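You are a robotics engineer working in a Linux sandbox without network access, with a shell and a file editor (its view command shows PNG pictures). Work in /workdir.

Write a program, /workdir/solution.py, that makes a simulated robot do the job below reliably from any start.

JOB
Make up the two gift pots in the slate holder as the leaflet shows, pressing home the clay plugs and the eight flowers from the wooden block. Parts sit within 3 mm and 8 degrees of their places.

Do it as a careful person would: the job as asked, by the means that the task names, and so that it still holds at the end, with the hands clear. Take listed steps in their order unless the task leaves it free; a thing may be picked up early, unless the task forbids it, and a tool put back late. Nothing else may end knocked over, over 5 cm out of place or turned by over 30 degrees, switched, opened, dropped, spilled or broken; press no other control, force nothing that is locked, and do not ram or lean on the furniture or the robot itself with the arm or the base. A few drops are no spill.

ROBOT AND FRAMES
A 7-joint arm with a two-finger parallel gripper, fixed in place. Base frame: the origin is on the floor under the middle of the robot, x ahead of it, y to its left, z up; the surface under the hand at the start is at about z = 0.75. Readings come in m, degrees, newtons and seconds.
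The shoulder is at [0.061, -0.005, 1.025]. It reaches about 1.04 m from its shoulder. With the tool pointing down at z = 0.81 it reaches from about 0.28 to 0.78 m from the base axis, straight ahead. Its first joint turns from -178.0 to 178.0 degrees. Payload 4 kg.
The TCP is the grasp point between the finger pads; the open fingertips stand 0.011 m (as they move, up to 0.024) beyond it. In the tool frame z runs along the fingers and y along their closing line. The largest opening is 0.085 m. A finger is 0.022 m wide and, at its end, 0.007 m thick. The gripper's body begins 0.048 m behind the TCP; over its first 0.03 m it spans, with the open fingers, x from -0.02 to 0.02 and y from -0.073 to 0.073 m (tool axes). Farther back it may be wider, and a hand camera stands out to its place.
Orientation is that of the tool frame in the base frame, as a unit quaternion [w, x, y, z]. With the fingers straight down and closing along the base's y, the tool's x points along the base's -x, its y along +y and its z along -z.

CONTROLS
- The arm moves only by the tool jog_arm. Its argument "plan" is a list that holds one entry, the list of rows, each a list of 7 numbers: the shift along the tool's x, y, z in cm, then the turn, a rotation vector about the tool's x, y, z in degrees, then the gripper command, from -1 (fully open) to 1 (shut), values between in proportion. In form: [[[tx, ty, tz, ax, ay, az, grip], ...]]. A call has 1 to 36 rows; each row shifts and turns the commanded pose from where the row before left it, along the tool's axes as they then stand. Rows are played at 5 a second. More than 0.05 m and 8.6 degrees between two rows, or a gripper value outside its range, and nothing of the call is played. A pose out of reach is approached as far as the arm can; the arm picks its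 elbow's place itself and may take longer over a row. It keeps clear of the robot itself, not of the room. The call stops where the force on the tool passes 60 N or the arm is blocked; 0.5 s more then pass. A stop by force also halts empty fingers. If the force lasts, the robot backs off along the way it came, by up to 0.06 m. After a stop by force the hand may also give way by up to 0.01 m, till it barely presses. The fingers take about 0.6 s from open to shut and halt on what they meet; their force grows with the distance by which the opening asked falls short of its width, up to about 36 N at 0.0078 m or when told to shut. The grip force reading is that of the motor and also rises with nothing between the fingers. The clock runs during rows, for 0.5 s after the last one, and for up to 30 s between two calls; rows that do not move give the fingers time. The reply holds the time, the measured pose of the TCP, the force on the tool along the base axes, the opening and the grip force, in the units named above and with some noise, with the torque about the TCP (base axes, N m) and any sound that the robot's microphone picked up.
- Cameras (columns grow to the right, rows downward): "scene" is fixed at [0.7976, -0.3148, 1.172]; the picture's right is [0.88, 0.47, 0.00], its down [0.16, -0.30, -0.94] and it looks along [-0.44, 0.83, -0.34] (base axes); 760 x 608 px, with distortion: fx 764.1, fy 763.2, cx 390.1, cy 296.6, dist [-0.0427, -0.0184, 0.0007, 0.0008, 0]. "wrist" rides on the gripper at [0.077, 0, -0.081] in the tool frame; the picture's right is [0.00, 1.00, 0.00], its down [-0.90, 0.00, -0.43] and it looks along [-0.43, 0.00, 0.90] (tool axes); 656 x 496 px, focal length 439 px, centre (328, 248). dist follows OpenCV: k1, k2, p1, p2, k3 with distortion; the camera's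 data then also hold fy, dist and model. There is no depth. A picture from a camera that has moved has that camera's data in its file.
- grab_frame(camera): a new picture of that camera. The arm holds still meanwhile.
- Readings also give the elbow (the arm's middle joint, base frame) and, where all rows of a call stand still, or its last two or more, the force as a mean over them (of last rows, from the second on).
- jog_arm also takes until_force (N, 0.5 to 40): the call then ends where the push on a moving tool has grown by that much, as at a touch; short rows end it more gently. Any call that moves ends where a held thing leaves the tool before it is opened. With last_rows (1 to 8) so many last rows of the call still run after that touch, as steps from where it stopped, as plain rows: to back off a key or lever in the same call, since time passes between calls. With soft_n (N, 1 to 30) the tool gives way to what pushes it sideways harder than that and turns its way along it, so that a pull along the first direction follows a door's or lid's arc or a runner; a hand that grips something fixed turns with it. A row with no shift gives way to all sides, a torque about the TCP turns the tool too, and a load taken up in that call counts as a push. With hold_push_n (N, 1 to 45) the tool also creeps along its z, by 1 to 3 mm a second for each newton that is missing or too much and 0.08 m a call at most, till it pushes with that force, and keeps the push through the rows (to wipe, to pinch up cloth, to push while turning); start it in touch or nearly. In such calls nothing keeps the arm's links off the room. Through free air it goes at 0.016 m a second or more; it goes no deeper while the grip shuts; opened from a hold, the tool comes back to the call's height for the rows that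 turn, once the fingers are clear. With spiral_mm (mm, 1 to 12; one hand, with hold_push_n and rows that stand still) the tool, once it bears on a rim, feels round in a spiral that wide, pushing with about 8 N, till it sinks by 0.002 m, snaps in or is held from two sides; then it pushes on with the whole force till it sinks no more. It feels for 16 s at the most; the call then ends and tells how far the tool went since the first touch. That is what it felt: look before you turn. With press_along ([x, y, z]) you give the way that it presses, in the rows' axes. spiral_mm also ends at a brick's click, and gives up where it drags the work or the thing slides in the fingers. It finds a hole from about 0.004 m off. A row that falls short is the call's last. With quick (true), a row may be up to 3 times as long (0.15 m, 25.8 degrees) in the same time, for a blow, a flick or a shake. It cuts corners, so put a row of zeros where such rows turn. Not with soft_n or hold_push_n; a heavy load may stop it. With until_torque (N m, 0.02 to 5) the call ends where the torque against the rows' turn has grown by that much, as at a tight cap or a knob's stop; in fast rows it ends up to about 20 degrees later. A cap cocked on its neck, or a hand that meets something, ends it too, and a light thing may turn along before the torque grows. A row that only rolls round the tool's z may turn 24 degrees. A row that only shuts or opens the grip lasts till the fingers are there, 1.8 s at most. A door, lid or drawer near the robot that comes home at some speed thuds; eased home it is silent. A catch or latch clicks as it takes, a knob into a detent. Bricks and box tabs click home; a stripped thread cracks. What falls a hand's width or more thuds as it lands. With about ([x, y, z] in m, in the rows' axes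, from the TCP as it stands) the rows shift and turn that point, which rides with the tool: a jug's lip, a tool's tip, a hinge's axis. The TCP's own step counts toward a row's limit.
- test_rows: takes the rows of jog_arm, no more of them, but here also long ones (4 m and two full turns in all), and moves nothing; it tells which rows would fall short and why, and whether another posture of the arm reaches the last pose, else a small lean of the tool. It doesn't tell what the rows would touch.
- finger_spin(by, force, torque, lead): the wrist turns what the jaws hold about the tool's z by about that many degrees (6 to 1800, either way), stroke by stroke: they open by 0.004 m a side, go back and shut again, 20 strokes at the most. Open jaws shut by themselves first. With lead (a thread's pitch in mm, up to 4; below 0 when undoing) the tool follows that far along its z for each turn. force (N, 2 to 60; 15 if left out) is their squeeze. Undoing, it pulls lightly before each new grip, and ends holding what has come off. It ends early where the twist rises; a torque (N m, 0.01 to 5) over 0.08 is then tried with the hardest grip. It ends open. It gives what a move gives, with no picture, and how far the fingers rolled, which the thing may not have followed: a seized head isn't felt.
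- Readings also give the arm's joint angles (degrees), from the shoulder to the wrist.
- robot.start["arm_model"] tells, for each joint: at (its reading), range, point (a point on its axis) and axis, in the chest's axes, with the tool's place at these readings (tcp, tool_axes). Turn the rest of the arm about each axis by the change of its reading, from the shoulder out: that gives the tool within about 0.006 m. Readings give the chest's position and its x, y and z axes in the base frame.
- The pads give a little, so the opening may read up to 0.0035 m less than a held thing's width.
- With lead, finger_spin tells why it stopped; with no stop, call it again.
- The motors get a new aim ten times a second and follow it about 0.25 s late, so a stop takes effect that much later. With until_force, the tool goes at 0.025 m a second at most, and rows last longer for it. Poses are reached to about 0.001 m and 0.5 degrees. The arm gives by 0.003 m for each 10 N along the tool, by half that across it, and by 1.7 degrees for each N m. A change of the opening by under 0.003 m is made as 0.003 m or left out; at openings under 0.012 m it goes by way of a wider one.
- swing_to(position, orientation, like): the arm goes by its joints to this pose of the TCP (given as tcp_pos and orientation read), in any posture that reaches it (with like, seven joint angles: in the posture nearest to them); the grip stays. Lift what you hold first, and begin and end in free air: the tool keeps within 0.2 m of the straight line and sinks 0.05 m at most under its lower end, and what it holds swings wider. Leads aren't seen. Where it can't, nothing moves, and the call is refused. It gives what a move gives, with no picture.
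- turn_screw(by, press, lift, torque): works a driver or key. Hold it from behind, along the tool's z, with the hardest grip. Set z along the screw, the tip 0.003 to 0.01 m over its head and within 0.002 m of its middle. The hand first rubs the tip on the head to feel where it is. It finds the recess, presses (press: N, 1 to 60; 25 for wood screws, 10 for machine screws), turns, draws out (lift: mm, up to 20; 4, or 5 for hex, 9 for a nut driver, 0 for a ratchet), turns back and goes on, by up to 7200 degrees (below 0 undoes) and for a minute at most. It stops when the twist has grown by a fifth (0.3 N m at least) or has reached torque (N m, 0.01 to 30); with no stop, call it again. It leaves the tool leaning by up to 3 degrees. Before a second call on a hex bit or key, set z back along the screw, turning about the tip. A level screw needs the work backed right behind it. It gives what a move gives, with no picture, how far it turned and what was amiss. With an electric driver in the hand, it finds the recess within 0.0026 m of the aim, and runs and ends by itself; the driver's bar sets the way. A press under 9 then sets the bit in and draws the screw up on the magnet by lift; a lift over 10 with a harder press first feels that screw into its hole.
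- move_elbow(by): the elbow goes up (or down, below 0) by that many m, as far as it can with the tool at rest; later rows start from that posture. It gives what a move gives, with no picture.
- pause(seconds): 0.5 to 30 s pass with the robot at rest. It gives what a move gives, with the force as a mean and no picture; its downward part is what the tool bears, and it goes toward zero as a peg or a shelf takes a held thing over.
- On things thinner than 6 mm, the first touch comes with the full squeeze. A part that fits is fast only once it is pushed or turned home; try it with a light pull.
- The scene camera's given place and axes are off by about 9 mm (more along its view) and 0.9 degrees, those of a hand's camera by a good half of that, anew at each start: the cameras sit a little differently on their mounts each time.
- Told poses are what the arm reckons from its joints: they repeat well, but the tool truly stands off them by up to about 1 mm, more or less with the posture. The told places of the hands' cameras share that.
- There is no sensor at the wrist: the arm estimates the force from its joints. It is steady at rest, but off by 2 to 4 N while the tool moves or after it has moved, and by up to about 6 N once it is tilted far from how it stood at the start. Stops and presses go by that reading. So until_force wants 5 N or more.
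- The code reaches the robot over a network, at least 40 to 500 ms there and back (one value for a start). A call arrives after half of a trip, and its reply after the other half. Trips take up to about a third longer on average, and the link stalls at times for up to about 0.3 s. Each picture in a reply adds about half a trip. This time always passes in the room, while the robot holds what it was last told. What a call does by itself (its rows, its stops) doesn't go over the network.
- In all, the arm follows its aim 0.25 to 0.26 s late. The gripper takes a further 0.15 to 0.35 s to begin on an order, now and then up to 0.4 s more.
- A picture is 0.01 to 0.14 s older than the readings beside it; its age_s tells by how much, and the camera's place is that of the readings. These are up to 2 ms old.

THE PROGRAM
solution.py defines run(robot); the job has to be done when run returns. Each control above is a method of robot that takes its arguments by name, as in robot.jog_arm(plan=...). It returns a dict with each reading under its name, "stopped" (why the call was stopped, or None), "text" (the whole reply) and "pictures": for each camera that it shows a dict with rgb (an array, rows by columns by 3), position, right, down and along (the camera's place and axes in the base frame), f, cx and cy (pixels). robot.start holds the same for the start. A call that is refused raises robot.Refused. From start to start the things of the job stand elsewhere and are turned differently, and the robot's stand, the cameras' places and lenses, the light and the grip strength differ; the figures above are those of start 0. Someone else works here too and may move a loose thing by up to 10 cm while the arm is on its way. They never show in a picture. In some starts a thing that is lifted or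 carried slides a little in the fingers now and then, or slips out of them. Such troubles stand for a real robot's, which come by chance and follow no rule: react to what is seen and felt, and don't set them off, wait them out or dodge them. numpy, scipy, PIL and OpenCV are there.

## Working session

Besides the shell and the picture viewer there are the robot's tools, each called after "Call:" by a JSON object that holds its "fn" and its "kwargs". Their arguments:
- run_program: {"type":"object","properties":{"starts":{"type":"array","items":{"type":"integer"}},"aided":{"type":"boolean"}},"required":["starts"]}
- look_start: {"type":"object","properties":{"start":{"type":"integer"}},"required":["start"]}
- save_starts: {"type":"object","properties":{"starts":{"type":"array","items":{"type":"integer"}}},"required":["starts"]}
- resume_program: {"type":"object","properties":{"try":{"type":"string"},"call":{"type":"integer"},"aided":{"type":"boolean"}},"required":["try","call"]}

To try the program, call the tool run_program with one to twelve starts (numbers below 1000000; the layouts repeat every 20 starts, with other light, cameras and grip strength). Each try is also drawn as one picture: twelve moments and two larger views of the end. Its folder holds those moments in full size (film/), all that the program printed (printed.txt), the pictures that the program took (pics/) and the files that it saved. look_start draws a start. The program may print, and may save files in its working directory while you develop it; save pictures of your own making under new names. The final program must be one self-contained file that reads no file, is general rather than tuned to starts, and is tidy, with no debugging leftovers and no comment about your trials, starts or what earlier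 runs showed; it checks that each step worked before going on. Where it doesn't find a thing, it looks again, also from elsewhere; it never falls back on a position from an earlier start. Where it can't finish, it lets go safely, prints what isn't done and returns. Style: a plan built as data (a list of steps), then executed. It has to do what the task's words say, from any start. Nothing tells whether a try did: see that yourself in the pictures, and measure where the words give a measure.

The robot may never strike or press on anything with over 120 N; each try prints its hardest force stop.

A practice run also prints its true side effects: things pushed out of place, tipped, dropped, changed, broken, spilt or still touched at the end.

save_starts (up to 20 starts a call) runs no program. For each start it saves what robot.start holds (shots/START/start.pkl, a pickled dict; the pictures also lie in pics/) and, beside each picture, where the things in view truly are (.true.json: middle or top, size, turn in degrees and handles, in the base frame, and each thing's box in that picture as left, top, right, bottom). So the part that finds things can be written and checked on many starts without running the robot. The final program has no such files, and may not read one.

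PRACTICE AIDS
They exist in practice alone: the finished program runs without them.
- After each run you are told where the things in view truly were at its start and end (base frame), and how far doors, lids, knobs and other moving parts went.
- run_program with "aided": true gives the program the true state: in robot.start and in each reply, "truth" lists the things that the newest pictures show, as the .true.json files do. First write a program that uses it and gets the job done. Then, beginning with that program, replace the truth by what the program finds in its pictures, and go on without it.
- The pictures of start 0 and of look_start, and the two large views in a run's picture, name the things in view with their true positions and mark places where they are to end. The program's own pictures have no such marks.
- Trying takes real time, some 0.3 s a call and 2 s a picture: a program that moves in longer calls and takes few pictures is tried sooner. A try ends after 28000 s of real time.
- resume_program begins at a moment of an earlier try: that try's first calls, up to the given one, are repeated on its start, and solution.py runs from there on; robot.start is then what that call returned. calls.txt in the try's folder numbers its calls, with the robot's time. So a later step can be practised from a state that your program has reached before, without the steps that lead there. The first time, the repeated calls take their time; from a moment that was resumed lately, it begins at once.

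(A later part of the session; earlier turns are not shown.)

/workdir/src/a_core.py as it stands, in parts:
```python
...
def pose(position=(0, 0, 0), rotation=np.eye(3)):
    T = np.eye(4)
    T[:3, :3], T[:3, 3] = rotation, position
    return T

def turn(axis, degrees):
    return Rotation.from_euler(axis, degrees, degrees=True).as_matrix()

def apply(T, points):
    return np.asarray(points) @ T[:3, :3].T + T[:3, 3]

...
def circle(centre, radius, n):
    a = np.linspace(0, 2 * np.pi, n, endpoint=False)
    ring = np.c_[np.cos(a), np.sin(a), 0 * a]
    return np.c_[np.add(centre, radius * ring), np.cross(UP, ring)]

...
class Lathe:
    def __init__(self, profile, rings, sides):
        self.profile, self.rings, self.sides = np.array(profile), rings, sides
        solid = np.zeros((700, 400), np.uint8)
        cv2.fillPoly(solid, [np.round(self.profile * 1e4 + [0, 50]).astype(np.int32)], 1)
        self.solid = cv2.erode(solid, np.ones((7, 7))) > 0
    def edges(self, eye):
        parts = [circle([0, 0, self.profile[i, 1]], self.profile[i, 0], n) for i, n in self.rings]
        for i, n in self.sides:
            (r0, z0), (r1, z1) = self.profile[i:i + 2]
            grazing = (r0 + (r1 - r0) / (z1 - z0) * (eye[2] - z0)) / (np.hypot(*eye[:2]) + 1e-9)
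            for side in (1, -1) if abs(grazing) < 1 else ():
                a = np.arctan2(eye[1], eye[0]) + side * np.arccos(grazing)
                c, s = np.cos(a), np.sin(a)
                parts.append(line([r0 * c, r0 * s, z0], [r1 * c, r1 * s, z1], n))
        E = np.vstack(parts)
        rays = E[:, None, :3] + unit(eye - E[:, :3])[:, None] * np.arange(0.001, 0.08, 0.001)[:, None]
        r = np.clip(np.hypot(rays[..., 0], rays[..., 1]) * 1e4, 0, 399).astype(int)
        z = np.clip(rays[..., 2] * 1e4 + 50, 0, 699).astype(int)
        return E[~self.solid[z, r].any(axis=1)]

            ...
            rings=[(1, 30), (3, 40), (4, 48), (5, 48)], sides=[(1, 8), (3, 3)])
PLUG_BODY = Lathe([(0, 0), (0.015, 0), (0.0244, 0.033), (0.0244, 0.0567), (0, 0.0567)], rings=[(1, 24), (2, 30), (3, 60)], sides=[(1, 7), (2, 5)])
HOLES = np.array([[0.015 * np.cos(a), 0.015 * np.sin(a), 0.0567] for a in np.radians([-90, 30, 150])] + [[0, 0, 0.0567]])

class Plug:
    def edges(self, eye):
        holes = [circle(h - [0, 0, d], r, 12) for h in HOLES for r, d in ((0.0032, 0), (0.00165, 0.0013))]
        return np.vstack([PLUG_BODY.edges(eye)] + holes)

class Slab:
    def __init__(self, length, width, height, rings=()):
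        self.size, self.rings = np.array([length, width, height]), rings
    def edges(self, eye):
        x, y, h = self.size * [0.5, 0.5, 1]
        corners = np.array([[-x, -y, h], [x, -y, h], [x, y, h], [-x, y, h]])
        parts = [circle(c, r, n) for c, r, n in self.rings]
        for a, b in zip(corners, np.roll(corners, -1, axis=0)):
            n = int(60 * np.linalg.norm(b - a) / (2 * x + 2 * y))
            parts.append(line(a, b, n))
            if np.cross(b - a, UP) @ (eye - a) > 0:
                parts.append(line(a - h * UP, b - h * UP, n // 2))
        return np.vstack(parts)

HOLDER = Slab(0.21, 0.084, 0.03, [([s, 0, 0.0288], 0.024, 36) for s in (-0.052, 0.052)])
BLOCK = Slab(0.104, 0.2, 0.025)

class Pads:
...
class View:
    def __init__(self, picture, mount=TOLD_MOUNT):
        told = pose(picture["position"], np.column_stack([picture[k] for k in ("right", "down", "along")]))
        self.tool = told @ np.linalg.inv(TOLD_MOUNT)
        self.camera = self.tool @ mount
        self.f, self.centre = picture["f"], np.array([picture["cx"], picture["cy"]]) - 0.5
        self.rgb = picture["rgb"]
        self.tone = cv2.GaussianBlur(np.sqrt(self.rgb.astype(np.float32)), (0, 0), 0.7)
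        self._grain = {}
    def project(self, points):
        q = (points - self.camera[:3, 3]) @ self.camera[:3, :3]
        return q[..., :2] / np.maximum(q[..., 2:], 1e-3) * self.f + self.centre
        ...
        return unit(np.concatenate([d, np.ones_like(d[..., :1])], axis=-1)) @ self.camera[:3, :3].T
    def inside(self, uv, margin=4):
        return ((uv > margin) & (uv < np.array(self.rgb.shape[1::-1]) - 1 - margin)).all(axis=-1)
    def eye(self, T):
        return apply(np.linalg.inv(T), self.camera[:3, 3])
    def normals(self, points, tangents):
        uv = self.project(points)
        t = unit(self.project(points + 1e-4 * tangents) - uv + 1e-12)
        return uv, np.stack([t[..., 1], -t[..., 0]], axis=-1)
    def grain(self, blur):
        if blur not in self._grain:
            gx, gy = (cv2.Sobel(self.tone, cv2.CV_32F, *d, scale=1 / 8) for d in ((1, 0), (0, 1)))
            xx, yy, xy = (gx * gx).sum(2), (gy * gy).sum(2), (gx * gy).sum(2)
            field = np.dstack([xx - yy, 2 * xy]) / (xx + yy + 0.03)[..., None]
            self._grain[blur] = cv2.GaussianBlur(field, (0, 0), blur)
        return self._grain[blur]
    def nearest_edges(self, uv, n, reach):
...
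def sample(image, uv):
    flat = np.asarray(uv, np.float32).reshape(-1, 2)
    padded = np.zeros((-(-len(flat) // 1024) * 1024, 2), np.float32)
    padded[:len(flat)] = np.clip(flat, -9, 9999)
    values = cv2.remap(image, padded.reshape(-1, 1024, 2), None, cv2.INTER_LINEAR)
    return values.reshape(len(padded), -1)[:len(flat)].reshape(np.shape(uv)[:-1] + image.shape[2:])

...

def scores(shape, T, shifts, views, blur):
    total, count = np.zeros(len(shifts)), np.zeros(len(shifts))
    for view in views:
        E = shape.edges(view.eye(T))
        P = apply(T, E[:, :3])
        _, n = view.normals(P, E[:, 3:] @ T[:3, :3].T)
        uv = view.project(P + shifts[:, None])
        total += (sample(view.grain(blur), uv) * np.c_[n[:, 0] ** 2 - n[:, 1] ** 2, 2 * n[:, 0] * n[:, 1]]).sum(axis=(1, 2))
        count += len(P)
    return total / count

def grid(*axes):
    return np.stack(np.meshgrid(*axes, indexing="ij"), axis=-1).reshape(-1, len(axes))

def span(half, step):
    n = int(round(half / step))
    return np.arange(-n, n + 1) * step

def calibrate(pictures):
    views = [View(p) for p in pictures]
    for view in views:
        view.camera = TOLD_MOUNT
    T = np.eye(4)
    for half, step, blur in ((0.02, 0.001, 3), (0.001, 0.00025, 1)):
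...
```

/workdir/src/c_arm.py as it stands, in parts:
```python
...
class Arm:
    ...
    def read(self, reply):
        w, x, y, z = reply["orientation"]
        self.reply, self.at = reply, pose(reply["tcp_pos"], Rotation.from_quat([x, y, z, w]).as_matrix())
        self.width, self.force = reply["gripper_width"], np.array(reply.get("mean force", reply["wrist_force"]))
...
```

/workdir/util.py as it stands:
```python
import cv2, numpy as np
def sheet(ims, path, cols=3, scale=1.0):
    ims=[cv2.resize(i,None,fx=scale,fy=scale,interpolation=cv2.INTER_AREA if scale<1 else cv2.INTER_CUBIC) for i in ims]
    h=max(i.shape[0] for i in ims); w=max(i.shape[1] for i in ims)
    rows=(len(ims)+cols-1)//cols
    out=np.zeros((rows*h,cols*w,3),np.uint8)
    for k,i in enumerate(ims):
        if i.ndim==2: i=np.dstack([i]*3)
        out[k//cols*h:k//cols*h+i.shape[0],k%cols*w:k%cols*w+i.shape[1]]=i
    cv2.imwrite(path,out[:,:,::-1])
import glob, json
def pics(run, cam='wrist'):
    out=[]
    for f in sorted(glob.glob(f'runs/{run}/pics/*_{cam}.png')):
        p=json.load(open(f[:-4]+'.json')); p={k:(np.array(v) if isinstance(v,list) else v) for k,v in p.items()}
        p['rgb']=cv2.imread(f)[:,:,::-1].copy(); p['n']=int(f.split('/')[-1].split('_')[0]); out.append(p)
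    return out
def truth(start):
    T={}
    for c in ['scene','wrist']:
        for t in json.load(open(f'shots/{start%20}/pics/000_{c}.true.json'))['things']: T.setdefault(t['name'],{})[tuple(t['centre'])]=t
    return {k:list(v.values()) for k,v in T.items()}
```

Call:
{"fn": "run_program", "kwargs": {"starts": [40,41,43,45,50,52,55,59], "aided": true}}

```text
start 40: the program ran to its end; ended at 29 s after 14 calls; force stops 0; side effects: none; picture: runs/008_start40/film.png
truly, at the start (base frame, m): slate pot holder middle [0.554, 0.44, 0.774], turned -6.0 degrees; white gift pot middle [0.123, 0.634, 0.776], turned -173.0 degrees; blue gift pot middle [0.254, 0.657, 0.786], turned 122.0 degrees; green clay plug middle [0.288, 0.454, 0.788], turned -130.0 degrees; wired bunny tail middle [0.569, 0.208, 0.801], turned -44.0 degrees; wired bunny tail middle [0.647, 0.203, 0.801], turned -44.0 degrees; wired bunny tail middle [0.638, 0.28, 0.801], turned -44.0 degrees; wired cotton boll middle [0.715, 0.275, 0.815], turned -43.0 degrees; brown clay plug middle [0.305, 0.754, 0.788], turned 83.0 degrees; wired statice sprig middle [0.613, 0.167, 0.798], turned -44.0 degrees; wired statice sprig middle [0.604, 0.244, 0.798], turned -44.0 degrees; wired statice sprig middle [0.681, 0.239, 0.798], turned -44.0 degrees; wired straw flower middle [0.671, 0.316, 0.814], turned -44.0 degrees; flower block middle [0.642, 0.242, 0.771], turned -44.0 degrees
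truly, at the end (base frame, m): slate pot holder middle [0.554, 0.44, 0.774], turned -6.0 degrees; white gift pot middle [0.123, 0.634, 0.776], turned -173.0 degrees; blue gift pot middle [0.254, 0.657, 0.786], turned 122.0 degrees; green clay plug middle [0.288, 0.454, 0.788], turned -130.0 degrees; wired bunny tail middle [0.569, 0.208, 0.801], turned -44.0 degrees; brown clay plug middle [0.305, 0.754, 0.788], turned 83.0 degrees; wired statice sprig middle [0.613, 0.167, 0.798], turned -44.0 degrees; statice sprig middle [0.206, 0.841, 0.793], turned -135.0 degrees; small cotton boll middle [0.197, 0.846, 0.788], turned -135.0 degrees; seed head middle [0.219, 0.85, 0.794], turned -135.0 degrees; bunny tail middle [0.198, 0.868, 0.799], turned -135.0 degrees; straw flower middle [0.224, 0.866, 0.799], turned -135.0 degrees; flat-back gem middle [0.217, 0.829, 0.752], turned -135.0 degrees; cotton boll middle [0.184, 0.874, 0.791], turned -135.0 degrees; dried flower pot middle [0.212, 0.866, 0.77], turned -135.0 degrees; berry sprig middle [0.221, 0.879, 0.795], turned -135.0 degrees
[76.8, 29.4, -11.1, 91.2, 10.2, 35.3, -8.0] [0.    0.001 0.002 0.004 0.001]

start 41: the program ran to its end; ended at 25 s after 13 calls; force stops 0; side effects: none; picture: runs/008_start41/film.png
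truly, at the start (base frame, m): slate pot holder middle [0.316, 0.362, 0.774], turned -89.0 degrees; white gift pot middle [0.008, 0.662, 0.776], turned -158.0 degrees; blue gift pot middle [0.245, 0.734, 0.786], turned 124.0 degrees; green clay plug middle [0.382, 0.615, 0.788], turned 64.0 degrees; wired bunny tail middle [0.458, 0.255, 0.801], turned -43.0 degrees; wired bunny tail middle [0.536, 0.25, 0.801], turned -43.0 degrees; wired bunny tail middle [0.527, 0.328, 0.801], turned -43.0 degrees; wired cotton boll middle [0.603, 0.322, 0.815], turned -43.0 degrees; brown clay plug middle [0.165, 0.684, 0.788], turned 134.0 degrees; wired statice sprig middle [0.502, 0.214, 0.798], turned -43.0 degrees; wired statice sprig middle [0.493, 0.291, 0.798], turned -43.0 degrees; wired statice sprig middle [0.571, 0.286, 0.798], turned -43.0 degrees; wired straw flower middle [0.56, 0.364, 0.814], turned -44.0 degrees; flower block middle [0.531, 0.289, 0.771], turned -43.0 degrees; grey project board middle [0.35, 0.461, 0.754], turned -43.0 degrees
truly, at the end (base frame, m): slate pot holder middle [0.316, 0.362, 0.774], turned -89.0 degrees; white gift pot middle [0.008, 0.662, 0.776], turned -158.0 degrees; blue gift pot middle [0.245, 0.734, 0.786], turned 124.0 degrees; green clay plug middle [0.382, 0.615, 0.788], turned 64.0 degrees; wired bunny tail middle [0.458, 0.255, 0.801], turned -43.0 degrees; wired bunny tail middle [0.536, 0.25, 0.801], turned -43.0 degrees; wired cotton boll middle [0.603, 0.322, 0.815], turned -43.0 degrees; brown clay plug middle [0.165, 0.684, 0.788], turned 134.0 degrees; wired statice sprig middle [0.502, 0.214, 0.798], turned -43.0 degrees; wired statice sprig middle [0.493, 0.291, 0.798], turned -43.0 degrees; wired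 statice sprig middle [0.571, 0.286, 0.798], turned -43.0 degrees; wired straw flower middle [0.56, 0.364, 0.814], turned -44.0 degrees; statice sprig middle [0.1, 0.877, 0.793], turned -135.0 degrees; small cotton boll middle [0.09, 0.881, 0.788], turned -135.0 degrees; seed head middle [0.113, 0.886, 0.794], turned -135.0 degrees; flat-back gem middle [0.11, 0.864, 0.752], turned -135.0 degrees
[76.2, 35.6, -30.2, 85.5, 28.8, 40.4, -21.8] [0.001 0.002 0.001 0.005 0.001]

start 43: the program ran to its end; ended at 21 s after 11 calls; force stops 0; side effects: none; picture: runs/008_start43/film.png
truly, at the start (base frame, m): slate pot holder middle [0.365, 0.491, 0.774], turned 106.0 degrees; white gift pot middle [0.162, 0.523, 0.786], turned 64.0 degrees; blue gift pot middle [0.222, 0.702, 0.786], turned 40.0 degrees; green clay plug middle [0.242, 0.806, 0.788], turned -52.0 degrees; wired bunny tail middle [0.493, 0.292, 0.801], turned -44.0 degrees; wired bunny tail middle [0.571, 0.287, 0.801], turned -44.0 degrees; wired bunny tail middle [0.562, 0.364, 0.801], turned -44.0 degrees; wired cotton boll middle [0.638, 0.359, 0.815], turned -44.0 degrees; brown clay plug middle [0.27, 0.612, 0.788], turned -46.0 degrees; wired statice sprig middle [0.537, 0.251, 0.798], turned -44.0 degrees; wired statice sprig middle [0.528, 0.328, 0.798], turned -44.0 degrees; wired statice sprig middle [0.606, 0.323, 0.798], turned -44.0 degrees; wired straw flower middle [0.595, 0.4, 0.814], turned -44.0 degrees; grey project board middle [0.385, 0.498, 0.754], turned -44.0 degrees; flower block middle [0.566, 0.326, 0.771], turned -44.0 degrees
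truly, at the end (base frame, m): slate pot holder middle [0.365, 0.491, 0.774], turned 106.0 degrees; white gift pot middle [0.162, 0.523, 0.786], turned 64.0 degrees; blue gift pot middle [0.222, 0.702, 0.786], turned 40.0 degrees; green clay plug middle [0.242, 0.806, 0.788], turned -52.0 degrees; wired bunny tail middle [0.493, 0.292, 0.801], turned -44.0 degrees; wired bunny tail middle [0.571, 0.287, 0.801], turned -44.0 degrees; wired bunny tail middle [0.562, 0.364, 0.801], turned -44.0 degrees; wired cotton boll middle [0.638, 0.359, 0.815], turned -44.0 degrees; brown clay plug middle [0.27, 0.612, 0.788], turned -46.0 degrees; wired statice sprig middle [0.537, 0.251, 0.798], turned -44.0 degrees; wired statice sprig middle [0.528, 0.328, 0.798], turned -44.0 degrees; wired statice sprig middle [0.606, 0.323, 0.798], turned -44.0 degrees; wired straw flower middle [0.595, 0.4, 0.814], turned -44.0 degrees; gift pot pair leaflet middle [0.611, 0.682, 0.883], turned -45.0 degrees; grey project board middle [0.385, 0.498, 0.754], turned -44.0 degrees; flower block middle [0.566, 0.326, 0.771], turned -44.0 degrees
[43.1, 36.8, -10.5, 72.1, 9.3, 46.7, -6.2] [0.002 0.001 0.001 0.001 0.002]

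start 45: the program ran to its end; ended at 25 s after 15 calls; force stops 0; side effects: none; picture: runs/008_start45/film.png
truly, at the start (base frame, m): slate pot holder middle [0.419, 0.043, 0.774], turned -82.0 degrees; white gift pot middle [0.456, 0.404, 0.776], turned 180.0 degrees; blue gift pot middle [0.309, 0.287, 0.786], turned -60.0 degrees; green clay plug middle [0.613, 0.154, 0.788], turned 151.0 degrees; wired bunny tail middle [0.393, -0.202, 0.801], turned -90.0 degrees; wired bunny tail middle [0.443, -0.262, 0.801], turned -90.0 degrees; wired bunny tail middle [0.493, -0.203, 0.801], turned -90.0 degrees; wired cotton boll middle [0.542, -0.262, 0.815], turned -90.0 degrees; brown clay plug middle [0.365, 0.412, 0.772], turned -108.0 degrees; wired statice sprig middle [0.393, -0.262, 0.798], turned -90.0 degrees; wired statice sprig middle [0.443, -0.202, 0.798], turned -90.0 degrees; wired statice sprig middle [0.493, -0.262, 0.798], turned -90.0 degrees; wired straw flower middle [0.542, -0.202, 0.814], turned -90.0 degrees; flower block middle [0.468, -0.232, 0.771], turned -90.0 degrees; grey project board middle [0.469, 0.018, 0.754], turned -90.0 degrees
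truly, at the end (base frame, m): slate pot holder middle [0.419, 0.043, 0.774], turned -82.0 degrees; white gift pot middle [0.456, 0.404, 0.776], turned 180.0 degrees; blue gift pot middle [0.309, 0.287, 0.786], turned -60.0 degrees; green clay plug middle [0.613, 0.154, 0.788], turned 151.0 degrees; wired bunny tail middle [0.393, -0.202, 0.801], turned -90.0 degrees; brown clay plug middle [0.365, 0.412, 0.772], turned -108.0 degrees; wired statice sprig middle [0.393, -0.262, 0.798], turned -90.0 degrees; statice sprig middle [0.591, 0.499, 0.793], turned 180.0 degrees; small cotton boll middle [0.587, 0.509, 0.788], turned 180.0 degrees; seed head middle [0.606, 0.496, 0.794], turned 180.0 degrees; bunny tail middle [0.604, 0.523, 0.799], turned 180.0 degrees; flat-back gem middle [0.589, 0.483, 0.752], turned 180.0 degrees; straw flower middle [0.62, 0.504, 0.799], turned 180.0 degrees; cotton boll middle [0.598, 0.537, 0.791], turned 180.0 degrees; dried flower pot middle [0.613, 0.512, 0.77], turned 180.0 degrees; berry sprig middle [0.628, 0.515, 0.795], turned 180.0 degrees
[23.8, 18.0, -37.1, 114.6, 27.7, 27.9, -25.5] [0.001 0.001 0.001 0.003 0.   ]

start 50: the program ran to its end; ended at 24 s after 12 calls; force stops 0; side effects: none; picture: runs/008_start50/film.png
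truly, at the start (base frame, m): slate pot holder middle [0.236, 0.545, 0.774], turned 40.0 degrees; white gift pot middle [0.008, 0.685, 0.786], turned -174.0 degrees; blue gift pot middle [0.404, 0.653, 0.786], turned 7.0 degrees; green clay plug middle [0.31, 0.439, 0.788], turned 112.0 degrees; wired bunny tail middle [0.431, 0.341, 0.801], turned -41.0 degrees; wired bunny tail middle [0.509, 0.339, 0.801], turned -41.0 degrees; wired bunny tail middle [0.497, 0.416, 0.801], turned -41.0 degrees; wired cotton boll middle [0.574, 0.413, 0.815], turned -41.0 degrees; brown clay plug middle [0.413, 0.432, 0.788], turned 127.0 degrees; wired statice sprig middle [0.476, 0.301, 0.798], turned -41.0 degrees; wired statice sprig middle [0.463, 0.379, 0.798], turned -41.0 degrees; wired statice sprig middle [0.542, 0.376, 0.798], turned -41.0 degrees; wired straw flower middle [0.529, 0.453, 0.814], turned -41.0 degrees; flower block middle [0.503, 0.377, 0.771], turned -41.0 degrees
truly, at the end (base frame, m): slate pot holder middle [0.236, 0.545, 0.774], turned 40.0 degrees; white gift pot middle [0.008, 0.685, 0.786], turned -174.0 degrees; blue gift pot middle [0.404, 0.653, 0.786], turned 7.0 degrees; green clay plug middle [0.31, 0.439, 0.788], turned 112.0 degrees; wired bunny tail middle [0.431, 0.341, 0.801], turned -41.0 degrees; wired bunny tail middle [0.509, 0.339, 0.801], turned -41.0 degrees; wired bunny tail middle [0.497, 0.416, 0.801], turned -41.0 degrees; wired cotton boll middle [0.574, 0.413, 0.815], turned -41.0 degrees; brown clay plug middle [0.413, 0.432, 0.788], turned 127.0 degrees; wired statice sprig middle [0.476, 0.301, 0.798], turned -41.0 degrees; wired statice sprig middle [0.463, 0.379, 0.798], turned -41.0 degrees; wired statice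 sprig middle [0.542, 0.376, 0.798], turned -41.0 degrees; wired straw flower middle [0.529, 0.453, 0.814], turned -41.0 degrees; flower block middle [0.503, 0.377, 0.771], turned -41.0 degrees; grey project board middle [0.315, 0.543, 0.754], turned -41.0 degrees; gift pot pair leaflet middle [0.541, 0.753, 0.883], turned -45.0 degrees
[25.8, 13.5, -35.0, 112.9, 16.9, 31.5, -15.2] [0.    0.001 0.001 0.001 0.002]

start 52: the program ran to its end; ended at 26 s after 13 calls; force stops 0; side effects: none; picture: runs/008_start52/film.png
truly, at the start (base frame, m): slate pot holder middle [0.37, 0.398, 0.774], turned -34.0 degrees; white gift pot middle [0.03, 0.657, 0.776], turned -154.0 degrees; blue gift pot middle [0.277, 0.703, 0.786], turned -94.0 degrees; green clay plug middle [0.125, 0.387, 0.788], turned -130.0 degrees; wired bunny tail middle [0.445, 0.195, 0.801], turned -45.0 degrees; wired bunny tail middle [0.523, 0.189, 0.801], turned -45.0 degrees; wired bunny tail middle [0.515, 0.266, 0.801], turned -45.0 degrees; wired cotton boll middle [0.592, 0.259, 0.815], turned -45.0 degrees; brown clay plug middle [0.176, 0.543, 0.788], turned -82.0 degrees; wired statice sprig middle [0.487, 0.153, 0.798], turned -45.0 degrees; wired statice sprig middle [0.48, 0.231, 0.798], turned -45.0 degrees; wired statice sprig middle [0.558, 0.224, 0.798], turned -45.0 degrees; wired straw flower middle [0.549, 0.301, 0.814], turned -45.0 degrees; grey project board middle [0.34, 0.403, 0.754], turned -45.0 degrees
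truly, at the end (base frame, m): slate pot holder middle [0.37, 0.398, 0.774], turned -34.0 degrees; white gift pot middle [0.03, 0.657, 0.776], turned -154.0 degrees; blue gift pot middle [0.277, 0.703, 0.786], turned -94.0 degrees; green clay plug middle [0.125, 0.387, 0.788], turned -130.0 degrees; wired bunny tail middle [0.445, 0.195, 0.801], turned -45.0 degrees; wired bunny tail middle [0.523, 0.189, 0.801], turned -45.0 degrees; wired bunny tail middle [0.515, 0.266, 0.801], turned -45.0 degrees; wired cotton boll middle [0.592, 0.259, 0.815], turned -45.0 degrees; brown clay plug middle [0.176, 0.543, 0.788], turned -82.0 degrees; wired statice sprig middle [0.487, 0.153, 0.798], turned -45.0 degrees; wired statice sprig middle [0.48, 0.231, 0.798], turned -45.0 degrees; wired statice sprig middle [0.558, 0.224, 0.798], turned -45.0 degrees; wired straw flower middle [0.549, 0.301, 0.814], turned -45.0 degrees; statice sprig middle [0.1, 0.806, 0.793], turned -135.0 degrees; small cotton boll middle [0.091, 0.81, 0.788], turned -135.0 degrees; seed head middle [0.113, 0.815, 0.794], turned -135.0 degrees
[73.3, 35.5, -31.9, 86.7, 31.5, 40.4, -24.3] [0.    0.001 0.    0.002 0.001]

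start 55: the program ran to its end; ended at 29 s after 14 calls; force stops 0; side effects: none; picture: runs/008_start55/film.png
truly, at the start (base frame, m): slate pot holder middle [0.454, -0.075, 0.774], turned -151.0 degrees; white gift pot middle [0.526, 0.393, 0.776], turned 111.0 degrees; blue gift pot middle [0.334, 0.171, 0.786], turned 172.0 degrees; green clay plug middle [0.432, 0.081, 0.788], turned -178.0 degrees; wired bunny tail middle [0.39, -0.231, 0.801], turned -90.0 degrees; wired bunny tail middle [0.44, -0.291, 0.801], turned -90.0 degrees; wired bunny tail middle [0.49, -0.231, 0.801], turned -90.0 degrees; wired cotton boll middle [0.539, -0.29, 0.815], turned -90.0 degrees; brown clay plug middle [0.612, 0.145, 0.788], turned 178.0 degrees; wired statice sprig middle [0.39, -0.291, 0.798], turned -90.0 degrees; wired statice sprig middle [0.44, -0.23, 0.798], turned -90.0 degrees; wired statice sprig middle [0.49, -0.29, 0.798], turned -90.0 degrees; wired straw flower middle [0.539, -0.23, 0.814], turned -90.0 degrees; grey project board middle [0.465, -0.01, 0.754], turned -90.0 degrees; gift pot pair leaflet middle [0.757, -0.043, 0.883], turned -91.0 degrees; statice sprig middle [0.591, 0.449, 0.793], turned 180.0 degrees
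truly, at the end (base frame, m): slate pot holder middle [0.454, -0.075, 0.774], turned -151.0 degrees; white gift pot middle [0.526, 0.393, 0.776], turned 111.0 degrees; blue gift pot middle [0.334, 0.171, 0.786], turned 172.0 degrees; green clay plug middle [0.432, 0.081, 0.788], turned -178.0 degrees; wired bunny tail middle [0.39, -0.231, 0.801], turned -90.0 degrees; wired bunny tail middle [0.44, -0.291, 0.801], turned -90.0 degrees; wired bunny tail middle [0.49, -0.231, 0.801], turned -90.0 degrees; wired cotton boll middle [0.539, -0.29, 0.815], turned -90.0 degrees; brown clay plug middle [0.612, 0.145, 0.788], turned 178.0 degrees; wired statice sprig middle [0.39, -0.291, 0.798], turned -90.0 degrees; wired statice sprig middle [0.44, -0.23, 0.798], turned -90.0 degrees; wired statice sprig middle [0.49, -0.29, 0.798], turned -90.0 degrees; wired straw flower middle [0.539, -0.23, 0.814], turned -90.0 degrees; statice sprig middle [0.591, 0.449, 0.793], turned 180.0 degrees; seed head middle [0.606, 0.446, 0.794], turned 180.0 degrees; small cotton boll middle [0.587, 0.459, 0.788], turned 180.0 degrees
[15.8, 30.1, -36.2, 96.9, 33.0, 36.4, -27.2] [0.    0.001 0.002 0.003 0.001]

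start 59: the program ran to its end; ended at 21 s after 11 calls; force stops 0; side effects: none; picture: runs/008_start59/film.png
truly, at the start (base frame, m): slate pot holder middle [0.469, 0.04, 0.774], turned 81.0 degrees; white gift pot middle [0.453, 0.346, 0.786], turned 99.0 degrees; blue gift pot middle [0.35, 0.031, 0.786], turned -106.0 degrees; green clay plug middle [0.342, 0.12, 0.788], turned -136.0 degrees; wired bunny tail middle [0.395, -0.206, 0.801], turned -86.0 degrees; wired bunny tail middle [0.449, -0.263, 0.801], turned -86.0 degrees; wired bunny tail middle [0.495, -0.2, 0.801], turned -86.0 degrees; wired cotton boll middle [0.548, -0.256, 0.815], turned -86.0 degrees; brown clay plug middle [0.298, 0.266, 0.788], turned 165.0 degrees; wired statice sprig middle [0.399, -0.266, 0.798], turned -86.0 degrees; wired statice sprig middle [0.445, -0.203, 0.798], turned -86.0 degrees; wired statice sprig middle [0.499, -0.259, 0.798], turned -86.0 degrees; wired straw flower middle [0.544, -0.196, 0.814], turned -86.0 degrees; flower block middle [0.472, -0.231, 0.771], turned -86.0 degrees; grey project board middle [0.456, 0.019, 0.754], turned -86.0 degrees; gift pot pair leaflet middle [0.762, -0.06, 0.883], turned -90.0 degrees
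truly, at the end (base frame, m): slate pot holder middle [0.469, 0.04, 0.774], turned 81.0 degrees; white gift pot middle [0.453, 0.346, 0.786], turned 99.0 degrees; blue gift pot middle [0.35, 0.031, 0.786], turned -106.0 degrees; green clay plug middle [0.342, 0.12, 0.788], turned -136.0 degrees; wired bunny tail middle [0.395, -0.206, 0.801], turned -86.0 degrees; wired bunny tail middle [0.449, -0.263, 0.801], turned -86.0 degrees; wired bunny tail middle [0.495, -0.2, 0.801], turned -86.0 degrees; wired cotton boll middle [0.548, -0.256, 0.815], turned -86.0 degrees; brown clay plug middle [0.298, 0.266, 0.788], turned 165.0 degrees; wired statice sprig middle [0.399, -0.266, 0.798], turned -86.0 degrees; wired statice sprig middle [0.445, -0.203, 0.798], turned -86.0 degrees; wired statice sprig middle [0.499, -0.259, 0.798], turned -86.0 degrees; wired straw flower middle [0.544, -0.196, 0.814], turned -86.0 degrees; gift pot pair leaflet middle [0.762, -0.06, 0.883], turned -90.0 degrees; grey project board middle [0.456, 0.019, 0.754], turned -86.0 degrees; flower block middle [0.472, -0.231, 0.771], turned -86.0 degrees
[-1.7, 19.6, -3.6, 100.5, 2.0, 35.2, -1.4] [0.001 0.001 0.001 0.001 0.   ]
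```

```bash
cd /workdir; cat >> util.py <<'E'
import pickle
def log(run):
    return pickle.load(open(f'runs/{run}/log.pkl','rb'))
def things(L):
    T={}
    for l in L:
        for t in l[2]: T.setdefault(t['name'],{})[tuple(t['centre'])]=t
    return {k:list(v.values()) for k,v in T.items()}
E
python3 -c "
from util import *
ims=[]
for s in (40,41,43,45,50,52,55,59):
    m,L=log(f'008_start{s}'); ims+=[l[1]['rgb'] for l in L[:3]]
sheet(ims,'v/s.png',6,0.5)
ims=[]
for s in (40,45,55):
    m,L=log(f'008_start{s}'); ims+=[l[1]['rgb'] for l in L[3:6]]
sheet(ims,'v/l.png',3,0.9)
"
```

```text
(no output)
```

View /workdir/v/s.png

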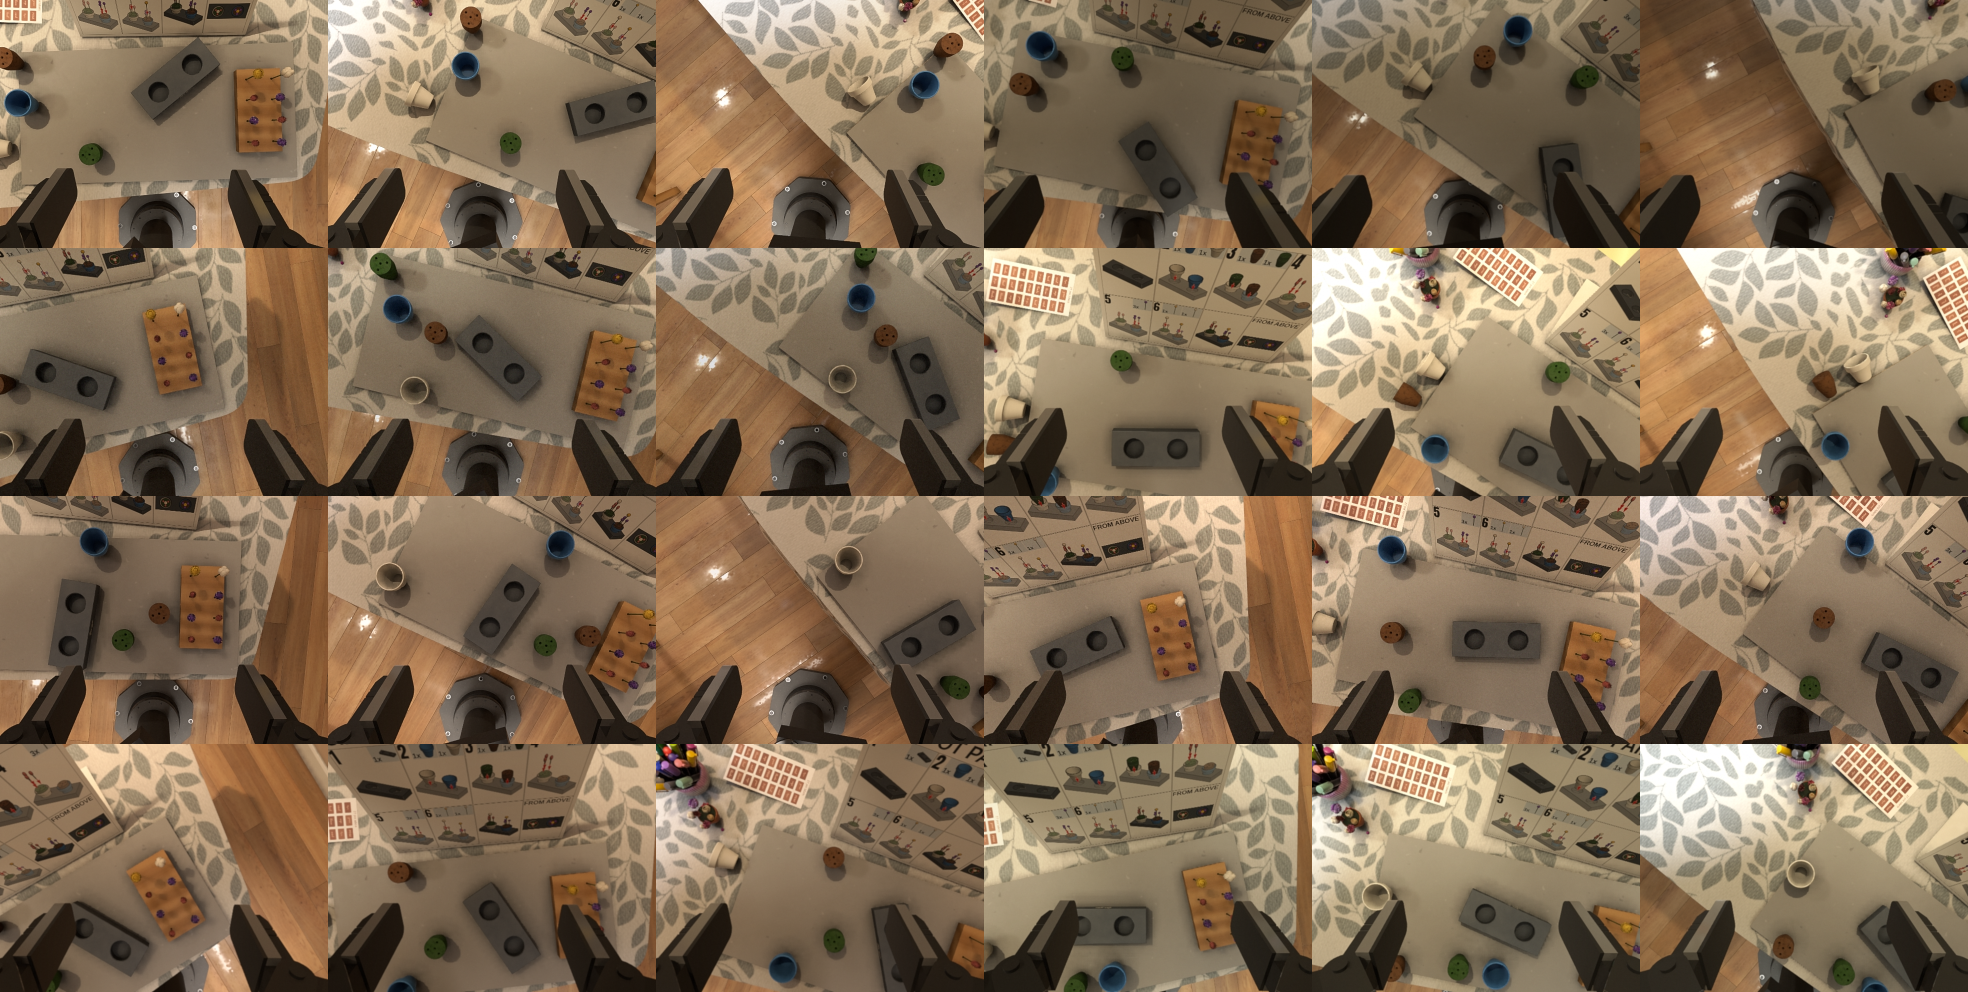

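View /workdir/v/l.png

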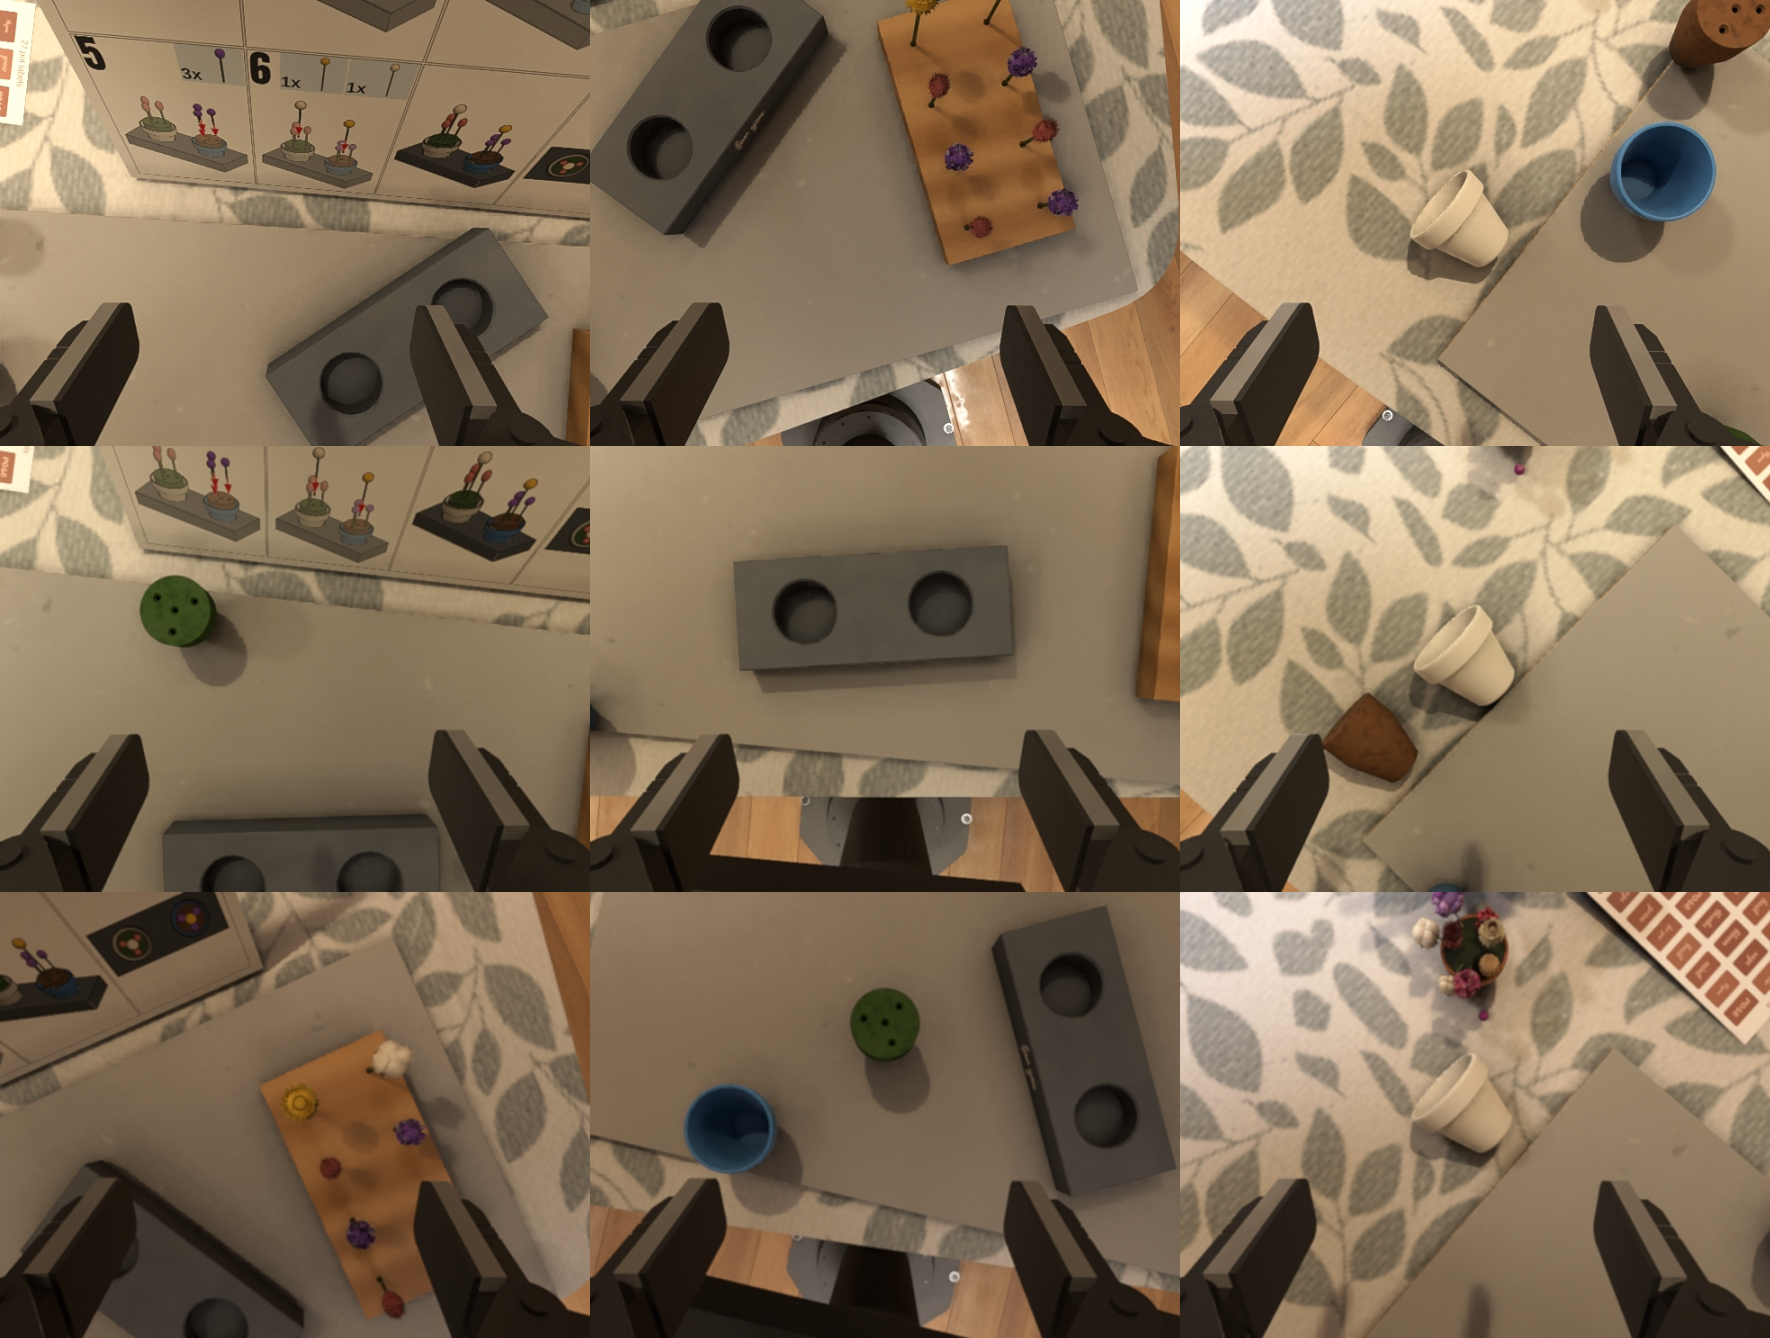

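```bash
cd /workdir; cat > t_col.py <<'E'
exec(open('src/a_core.py').read())
from util import *
np.set_printoptions(precision=2,suppress=True,linewidth=200)
runs=[f'008_start{s}' for s in (40,41,43,45,50,52,55,59)]+[f'007_start{s}' for s in (21,22,25,26,35,39)]
D={}
for r in runs:
    m,L=log(r); L=[l for l in L if l[0] in('survey','label','lying','high')]; T=things(L)
    V=[View(l[1],m) for l in L]
    b=T.get('grey project board')
    if not b: continue
    b=b[0]; B=pose([*b['centre'][:2],0.759],turn('z',b['yaw']))
    P=apply(B,grid(span(0.3,0.02),span(0.15,0.02),[0]))
    gs=[]
    for v in V:
        uv=v.project(P); ok=v.inside(uv)&(uv[:,1]<340)
        gs.append(np.median(sample(v.rgb,uv[ok]),axis=0) if ok.sum()>30 else np.zeros(3))
    print(r,np.array(gs).astype(int).tolist())
    grey=np.median(gs[:3],axis=0)
    for k,ts in T.items():
        if not (k.startswith('wired') or k.split()[0] in('slate','white','blue','green','brown') or k=='flower block'): continue
        for t in ts:
            c=np.array(t['centre']); rad=0.012
            if k.startswith('wired'): c[2]=t['foot_top_z'][1]-0.01; rad=0.004
            elif t['tilt']<10: c[2]=t['foot_top_z'][1]-(0.01 if 'gift' in k else 0)
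            for v in V:
                uv=v.project(c+grid(span(rad,rad/2),span(rad,rad/2),[0]))
                if (v.inside(uv)&(uv[:,1]<330)).all():
                    l=np.log((np.median(sample(v.rgb,uv),axis=0)+4.)/(grey+4))
                    D.setdefault(k+('L' if t['tilt']>10 else ''),[]).append([l.mean(),l[0]-l[1],l[2]-l[1]])
for k,d in D.items():
    d=np.array(d); print(f'{k:22s}',len(d),np.percentile(d,[2,50,98],axis=0).T.round(2).tolist())
E
python3 t_col.py
```

```text
008_start40 [[136, 115, 92], [141, 120, 95], [144, 123, 96], [161, 139, 109], [129, 98, 66], [156, 134, 103]]
008_start41 [[102, 87, 67], [96, 83, 63], [103, 89, 67], [108, 89, 66], [99, 85, 65], [83, 62, 49]]
008_start43 [[122, 100, 81], [118, 100, 81], [109, 94, 75], [112, 98, 78], [125, 106, 86]]
008_start45 [[144, 125, 96], [160, 138, 107], [160, 141, 110], [138, 119, 92], [137, 118, 92], [161, 142, 111], [0, 0, 0]]
008_start50 [[114, 90, 74], [125, 101, 82], [126, 104, 84], [138, 115, 92], [105, 79, 61]]
008_start52 [[141, 108, 86], [136, 113, 89], [129, 109, 87], [139, 118, 96], [125, 101, 82], [0, 0, 0]]
008_start55 [[134, 104, 80], [118, 96, 75], [127, 105, 82], [118, 93, 72], [116, 97, 76], [0, 0, 0]]
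008_start59 [[142, 125, 98], [148, 133, 104], [150, 135, 106], [125, 111, 87], [132, 117, 92]]
007_start21 [[114, 91, 72], [124, 95, 74], [127, 102, 81], [119, 99, 78]]
007_start22 [[150, 139, 122], [153, 137, 122], [147, 135, 118], [160, 149, 130]]
007_start25 [[114, 97, 76], [113, 94, 75], [125, 106, 84], [119, 102, 79]]
007_start26 [[110, 103, 94], [114, 101, 86], [124, 115, 105], [128, 123, 111]]
007_start35 [[144, 135, 114], [142, 125, 104], [146, 137, 115], [155, 151, 126]]
007_start39 [[108, 95, 78], [101, 86, 67], [106, 93, 76], [106, 95, 77]]
slate pot holder       34 [[-0.54, -0.41, -0.36], [-0.13, -0.08, -0.05], [0.06, 0.08, 0.11]]
white gift potL        21 [[0.12, 0.33, 0.43], [-0.08, -0.01, 0.01], [-0.06, -0.03, -0.01]]
blue gift pot          28 [[-1.85, -1.45, -0.88], [-0.85, -0.69, -0.52], [0.43, 0.61, 0.77]]
green clay plug        25 [[-1.03, -0.87, -0.6], [-0.45, -0.39, -0.36], [-0.7, -0.63, -0.57]]
wired bunny tail       78 [[-0.85, -0.68, -0.45], [0.47, 0.57, 0.63], [-0.16, -0.06, -0.02]]
wired cotton boll      24 [[0.24, 0.4, 0.51], [-0.06, 0.01, 0.03], [-0.08, -0.06, -0.03]]
brown clay plug        23 [[-0.9, -0.68, -0.48], [0.26, 0.32, 0.34], [-0.44, -0.37, -0.34]]
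wired statice sprig    72 [[-0.93, -0.63, -0.43], [0.24, 0.35, 0.43], [0.56, 0.69, 0.8]]
wired straw flower     30 [[-0.43, -0.29, -0.09], [0.15, 0.2, 0.23], [-1.09, -1.03, -0.97]]
flower block           30 [[-0.42, -0.33, -0.2], [0.22, 0.27, 0.29], [-0.45, -0.4, -0.31]]
white gift pot         17 [[-0.8, -0.52, -0.19], [-0.06, -0.01, 0.04], [-0.13, -0.06, -0.01]]
brown clay plugL       5 [[-1.01, -0.86, -0.77], [0.34, 0.35, 0.35], [-0.48, -0.46, -0.43]]
```

```bash
cd /workdir; python3 - <<'E'
s=open('src/a_core.py').read()
s=s.replace('''    def __init__(self, profile, rings, sides):
        self.profile, self.rings, self.sides = np.array(profile), rings, sides
''','''    def __init__(self, profile, rings, sides, marks=()):
        self.profile, self.rings, self.sides, self.marks = np.array(profile), rings, sides, list(marks)
        self.radius, self.height = self.profile.max(axis=0)
''')
s=s.replace("for i, n in self.rings]\n        for i, n in self.sides","for i, n in self.rings] + self.marks\n        for i, n in self.sides")
s=s.replace("np.arange(0.001, 0.08, 0.001)","np.arange(0.001, 0.07, 0.002)")
a=s.index('PLUG_BODY ='); b=s.index('class Slab')
s=s[:a]+'''HOLES = np.array([[0.015 * np.cos(a), 0.015 * np.sin(a), 0.0567] for a in np.radians([-90, 30, 150])] + [[0, 0, 0.0567]])
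PLUG = Lathe([(0, 0), (0.015, 0), (0.0244, 0.033), (0.0244, 0.0567), (0, 0.0567)], rings=[(1, 24), (2, 30), (3, 60)], sides=[(1, 7), (2, 5)],
             marks=[circle(hole, r, 12) for hole in HOLES for r in (0.0032, 0.0019)])

'''+s[b:]
s=s.replace('''        self._grain = {}
''','''        self.clear = np.pad(np.ones(np.array(self.rgb.shape[:2]) - 8, np.uint8), 4)
        self._grain = {}
    def hide(self, points):
        cv2.fillConvexPoly(self.clear, cv2.convexHull(self.project(points).astype(np.int32)), 0)
''')
s=s.replace('''    def inside(self, uv, margin=4):
        return ((uv > margin) & (uv < np.array(self.rgb.shape[1::-1]) - 1 - margin)).all(axis=-1)
''','''    def inside(self, uv):
        return sample(self.clear, uv) > 0
''')
s=s.replace('''            self._grain[blur] = cv2.GaussianBlur(field, (0, 0), blur)
''','''            self._grain[blur] = np.dstack([cv2.GaussianBlur(field, (0, 0), blur) * self.clear[..., None], self.clear])
''')
a=s.index('def scores'); b=s.index('def grid')
s=s[:a]+'''def scores(shape, T, shifts, views, blur):
    total, count = 0, 0
    for view in views:
        E = shape.edges(view.eye(T))
        P = apply(T, E[:, :3])
        _, n = view.normals(P, E[:, 3:] @ T[:3, :3].T)
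        q = np.float32((P - view.camera[:3, 3]) @ view.camera[:3, :3]) + np.float32(shifts @ view.camera[:3, :3])[:, None]
        seen = sample(view.grain(blur), q[..., :2] * (view.f / q[..., 2:]) + np.float32(view.centre))
        total += seen[..., 0] @ (n[:, 0] ** 2 - n[:, 1] ** 2) + seen[..., 1] @ (2 * n[:, 0] * n[:, 1])
        count += seen[..., 2].sum(axis=1)
    return total / (count + 0.3 * len(P))

def search(shape, rest, yaws, spots, views, blur, keep, tile=0.12):
    found, tiles = [], np.floor(spots[:, :2] / tile)
    for corner in np.unique(tiles, axis=0):
        here = spots[(tiles == corner).all(axis=1)]
        middle = here.mean(axis=0)
        for yaw in yaws:
            s = scores(shape, pose(middle, turn("z", yaw)) @ rest, here - middle, views, blur)
            found.append((s.max(), pose(here[s.argmax()], turn("z", yaw)) @ rest))
    return sorted(found, key=lambda f: -f[0])[:keep]

'''+s[b:]
s=s.replace("BLOCK = Slab(0.104, 0.2, 0.025)","BLOCK = Slab(0.104, 0.2, 0.025)\nBOARD = Slab(0.7, 0.34, 0.009)")
s=s.replace('''    def __init__(self, length, width, height, rings=()):
        self.size, self.rings = np.array([length, width, height]), rings''','''    def __init__(self, length, width, height, rings=()):
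        self.size, self.height, self.rings = np.array([length, width, height]), height, rings''')
s+='''
def box(x, y, z):
    return grid(x, y, z).astype(float)

def fingertip(width):
    return np.sqrt(0.057 ** 2 - (width / 2 - 0.0062) ** 2) - 0.0325

def finger_boxes(width):
    w, tip = width / 2, fingertip(width)
    parts = [((-0.012, 0.012), (w, w + 0.008), (tip - 0.039, tip)), ((-0.014, 0.014), (w, w + 0.017), (tip - 0.03, tip - 0.018)),
             ((-0.02, 0.02), (w - 0.003, w + 0.028), (-0.06, tip - 0.033))]
    return [box(x, np.multiply(y, side), z) for x, y, z in parts for side in (1, -1)]
'''
open('src/a_core.py','w').write(s)
E
cat > t_mask.py <<'E'
exec(open('src/a_core.py').read())
from util import *
ims=[]
m,L=log('008_start45'); items=[(m,L[0])]
m,L=log('005_start13'); print([(l[0],l[3]) for l in L]); items+=[(m,l) for l in L if l[3]<0.08][:2]
m,L=log('006_start13'); print([(l[0],l[3]) for l in L]); items+=[(m,l) for l in L if l[3]<0.08][:3]
for m,l in items:
    v=View(l[1],m)
    for b in finger_boxes(l[3]): v.hide(apply(v.tool,b))
    im=v.rgb.copy(); im=np.clip(im*1.5,0,255).astype(np.uint8); c,_=cv2.findContours(v.clear,cv2.RETR_LIST,cv2.CHAIN_APPROX_NONE); cv2.drawContours(im,c,-1,(0,255,0),1); ims.append(im)
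sheet(ims,'v/m.png',3,0.9)
E
python3 t_mask.py
```

```text
[('over', 0.0853), ('slate pot holder', 0.0853), ('over', 0.0853), ('white gift pot', 0.0853), ('held pot', 0.0632), ('over socket', 0.0632), ('seated', 0.0848), ('over', 0.0848), ('blue gift pot', 0.0848), ('held pot', 0.0629), ('over socket', 0.0629), ('seated', 0.0853), ('over', 0.0853), ('green clay plug', 0.0853), ('held plug', 0.0489), ('over pot', 0.0489), ('touch', 0.0489), ('in pot', 0.0), ('pressed', 0.0848), ('over', 0.0848), ('brown clay plug', 0.0848), ('held plug', 0.0489), ('over pot', 0.0489), ('touch', 0.0489), ('in pot', 0.0), ('pressed', 0.0848)]
[('', 0.0848), ('flower block', 0.0848), ('', 0.0848), ('', 0.0848), ('plug', 0.0848), ('hover', 0.04), ('around', 0.04), ('shut', 0.0127), ('lifted', 0.0127), ('aim', 0.0133), ('touch', 0.0133), ('pressed', 0.0133), ('done', 0.0848), ('', 0.0848), ('plug', 0.0848), ('hover', 0.0403), ('around', 0.0403), ('shut', 0.0148), ('lifted', 0.0148), ('aim', 0.0148), ('touch', 0.0148), ('pressed', 0.0151), ('done', 0.0853), ('', 0.0853), ('plug', 0.0853), ('hover', 0.0395), ('around', 0.0395), ('shut', 0.0148), ('lifted', 0.0148), ('aim', 0.0148), ('touch', 0.0151), ('pressed', 0.0151), ('done', 0.0853)]
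```

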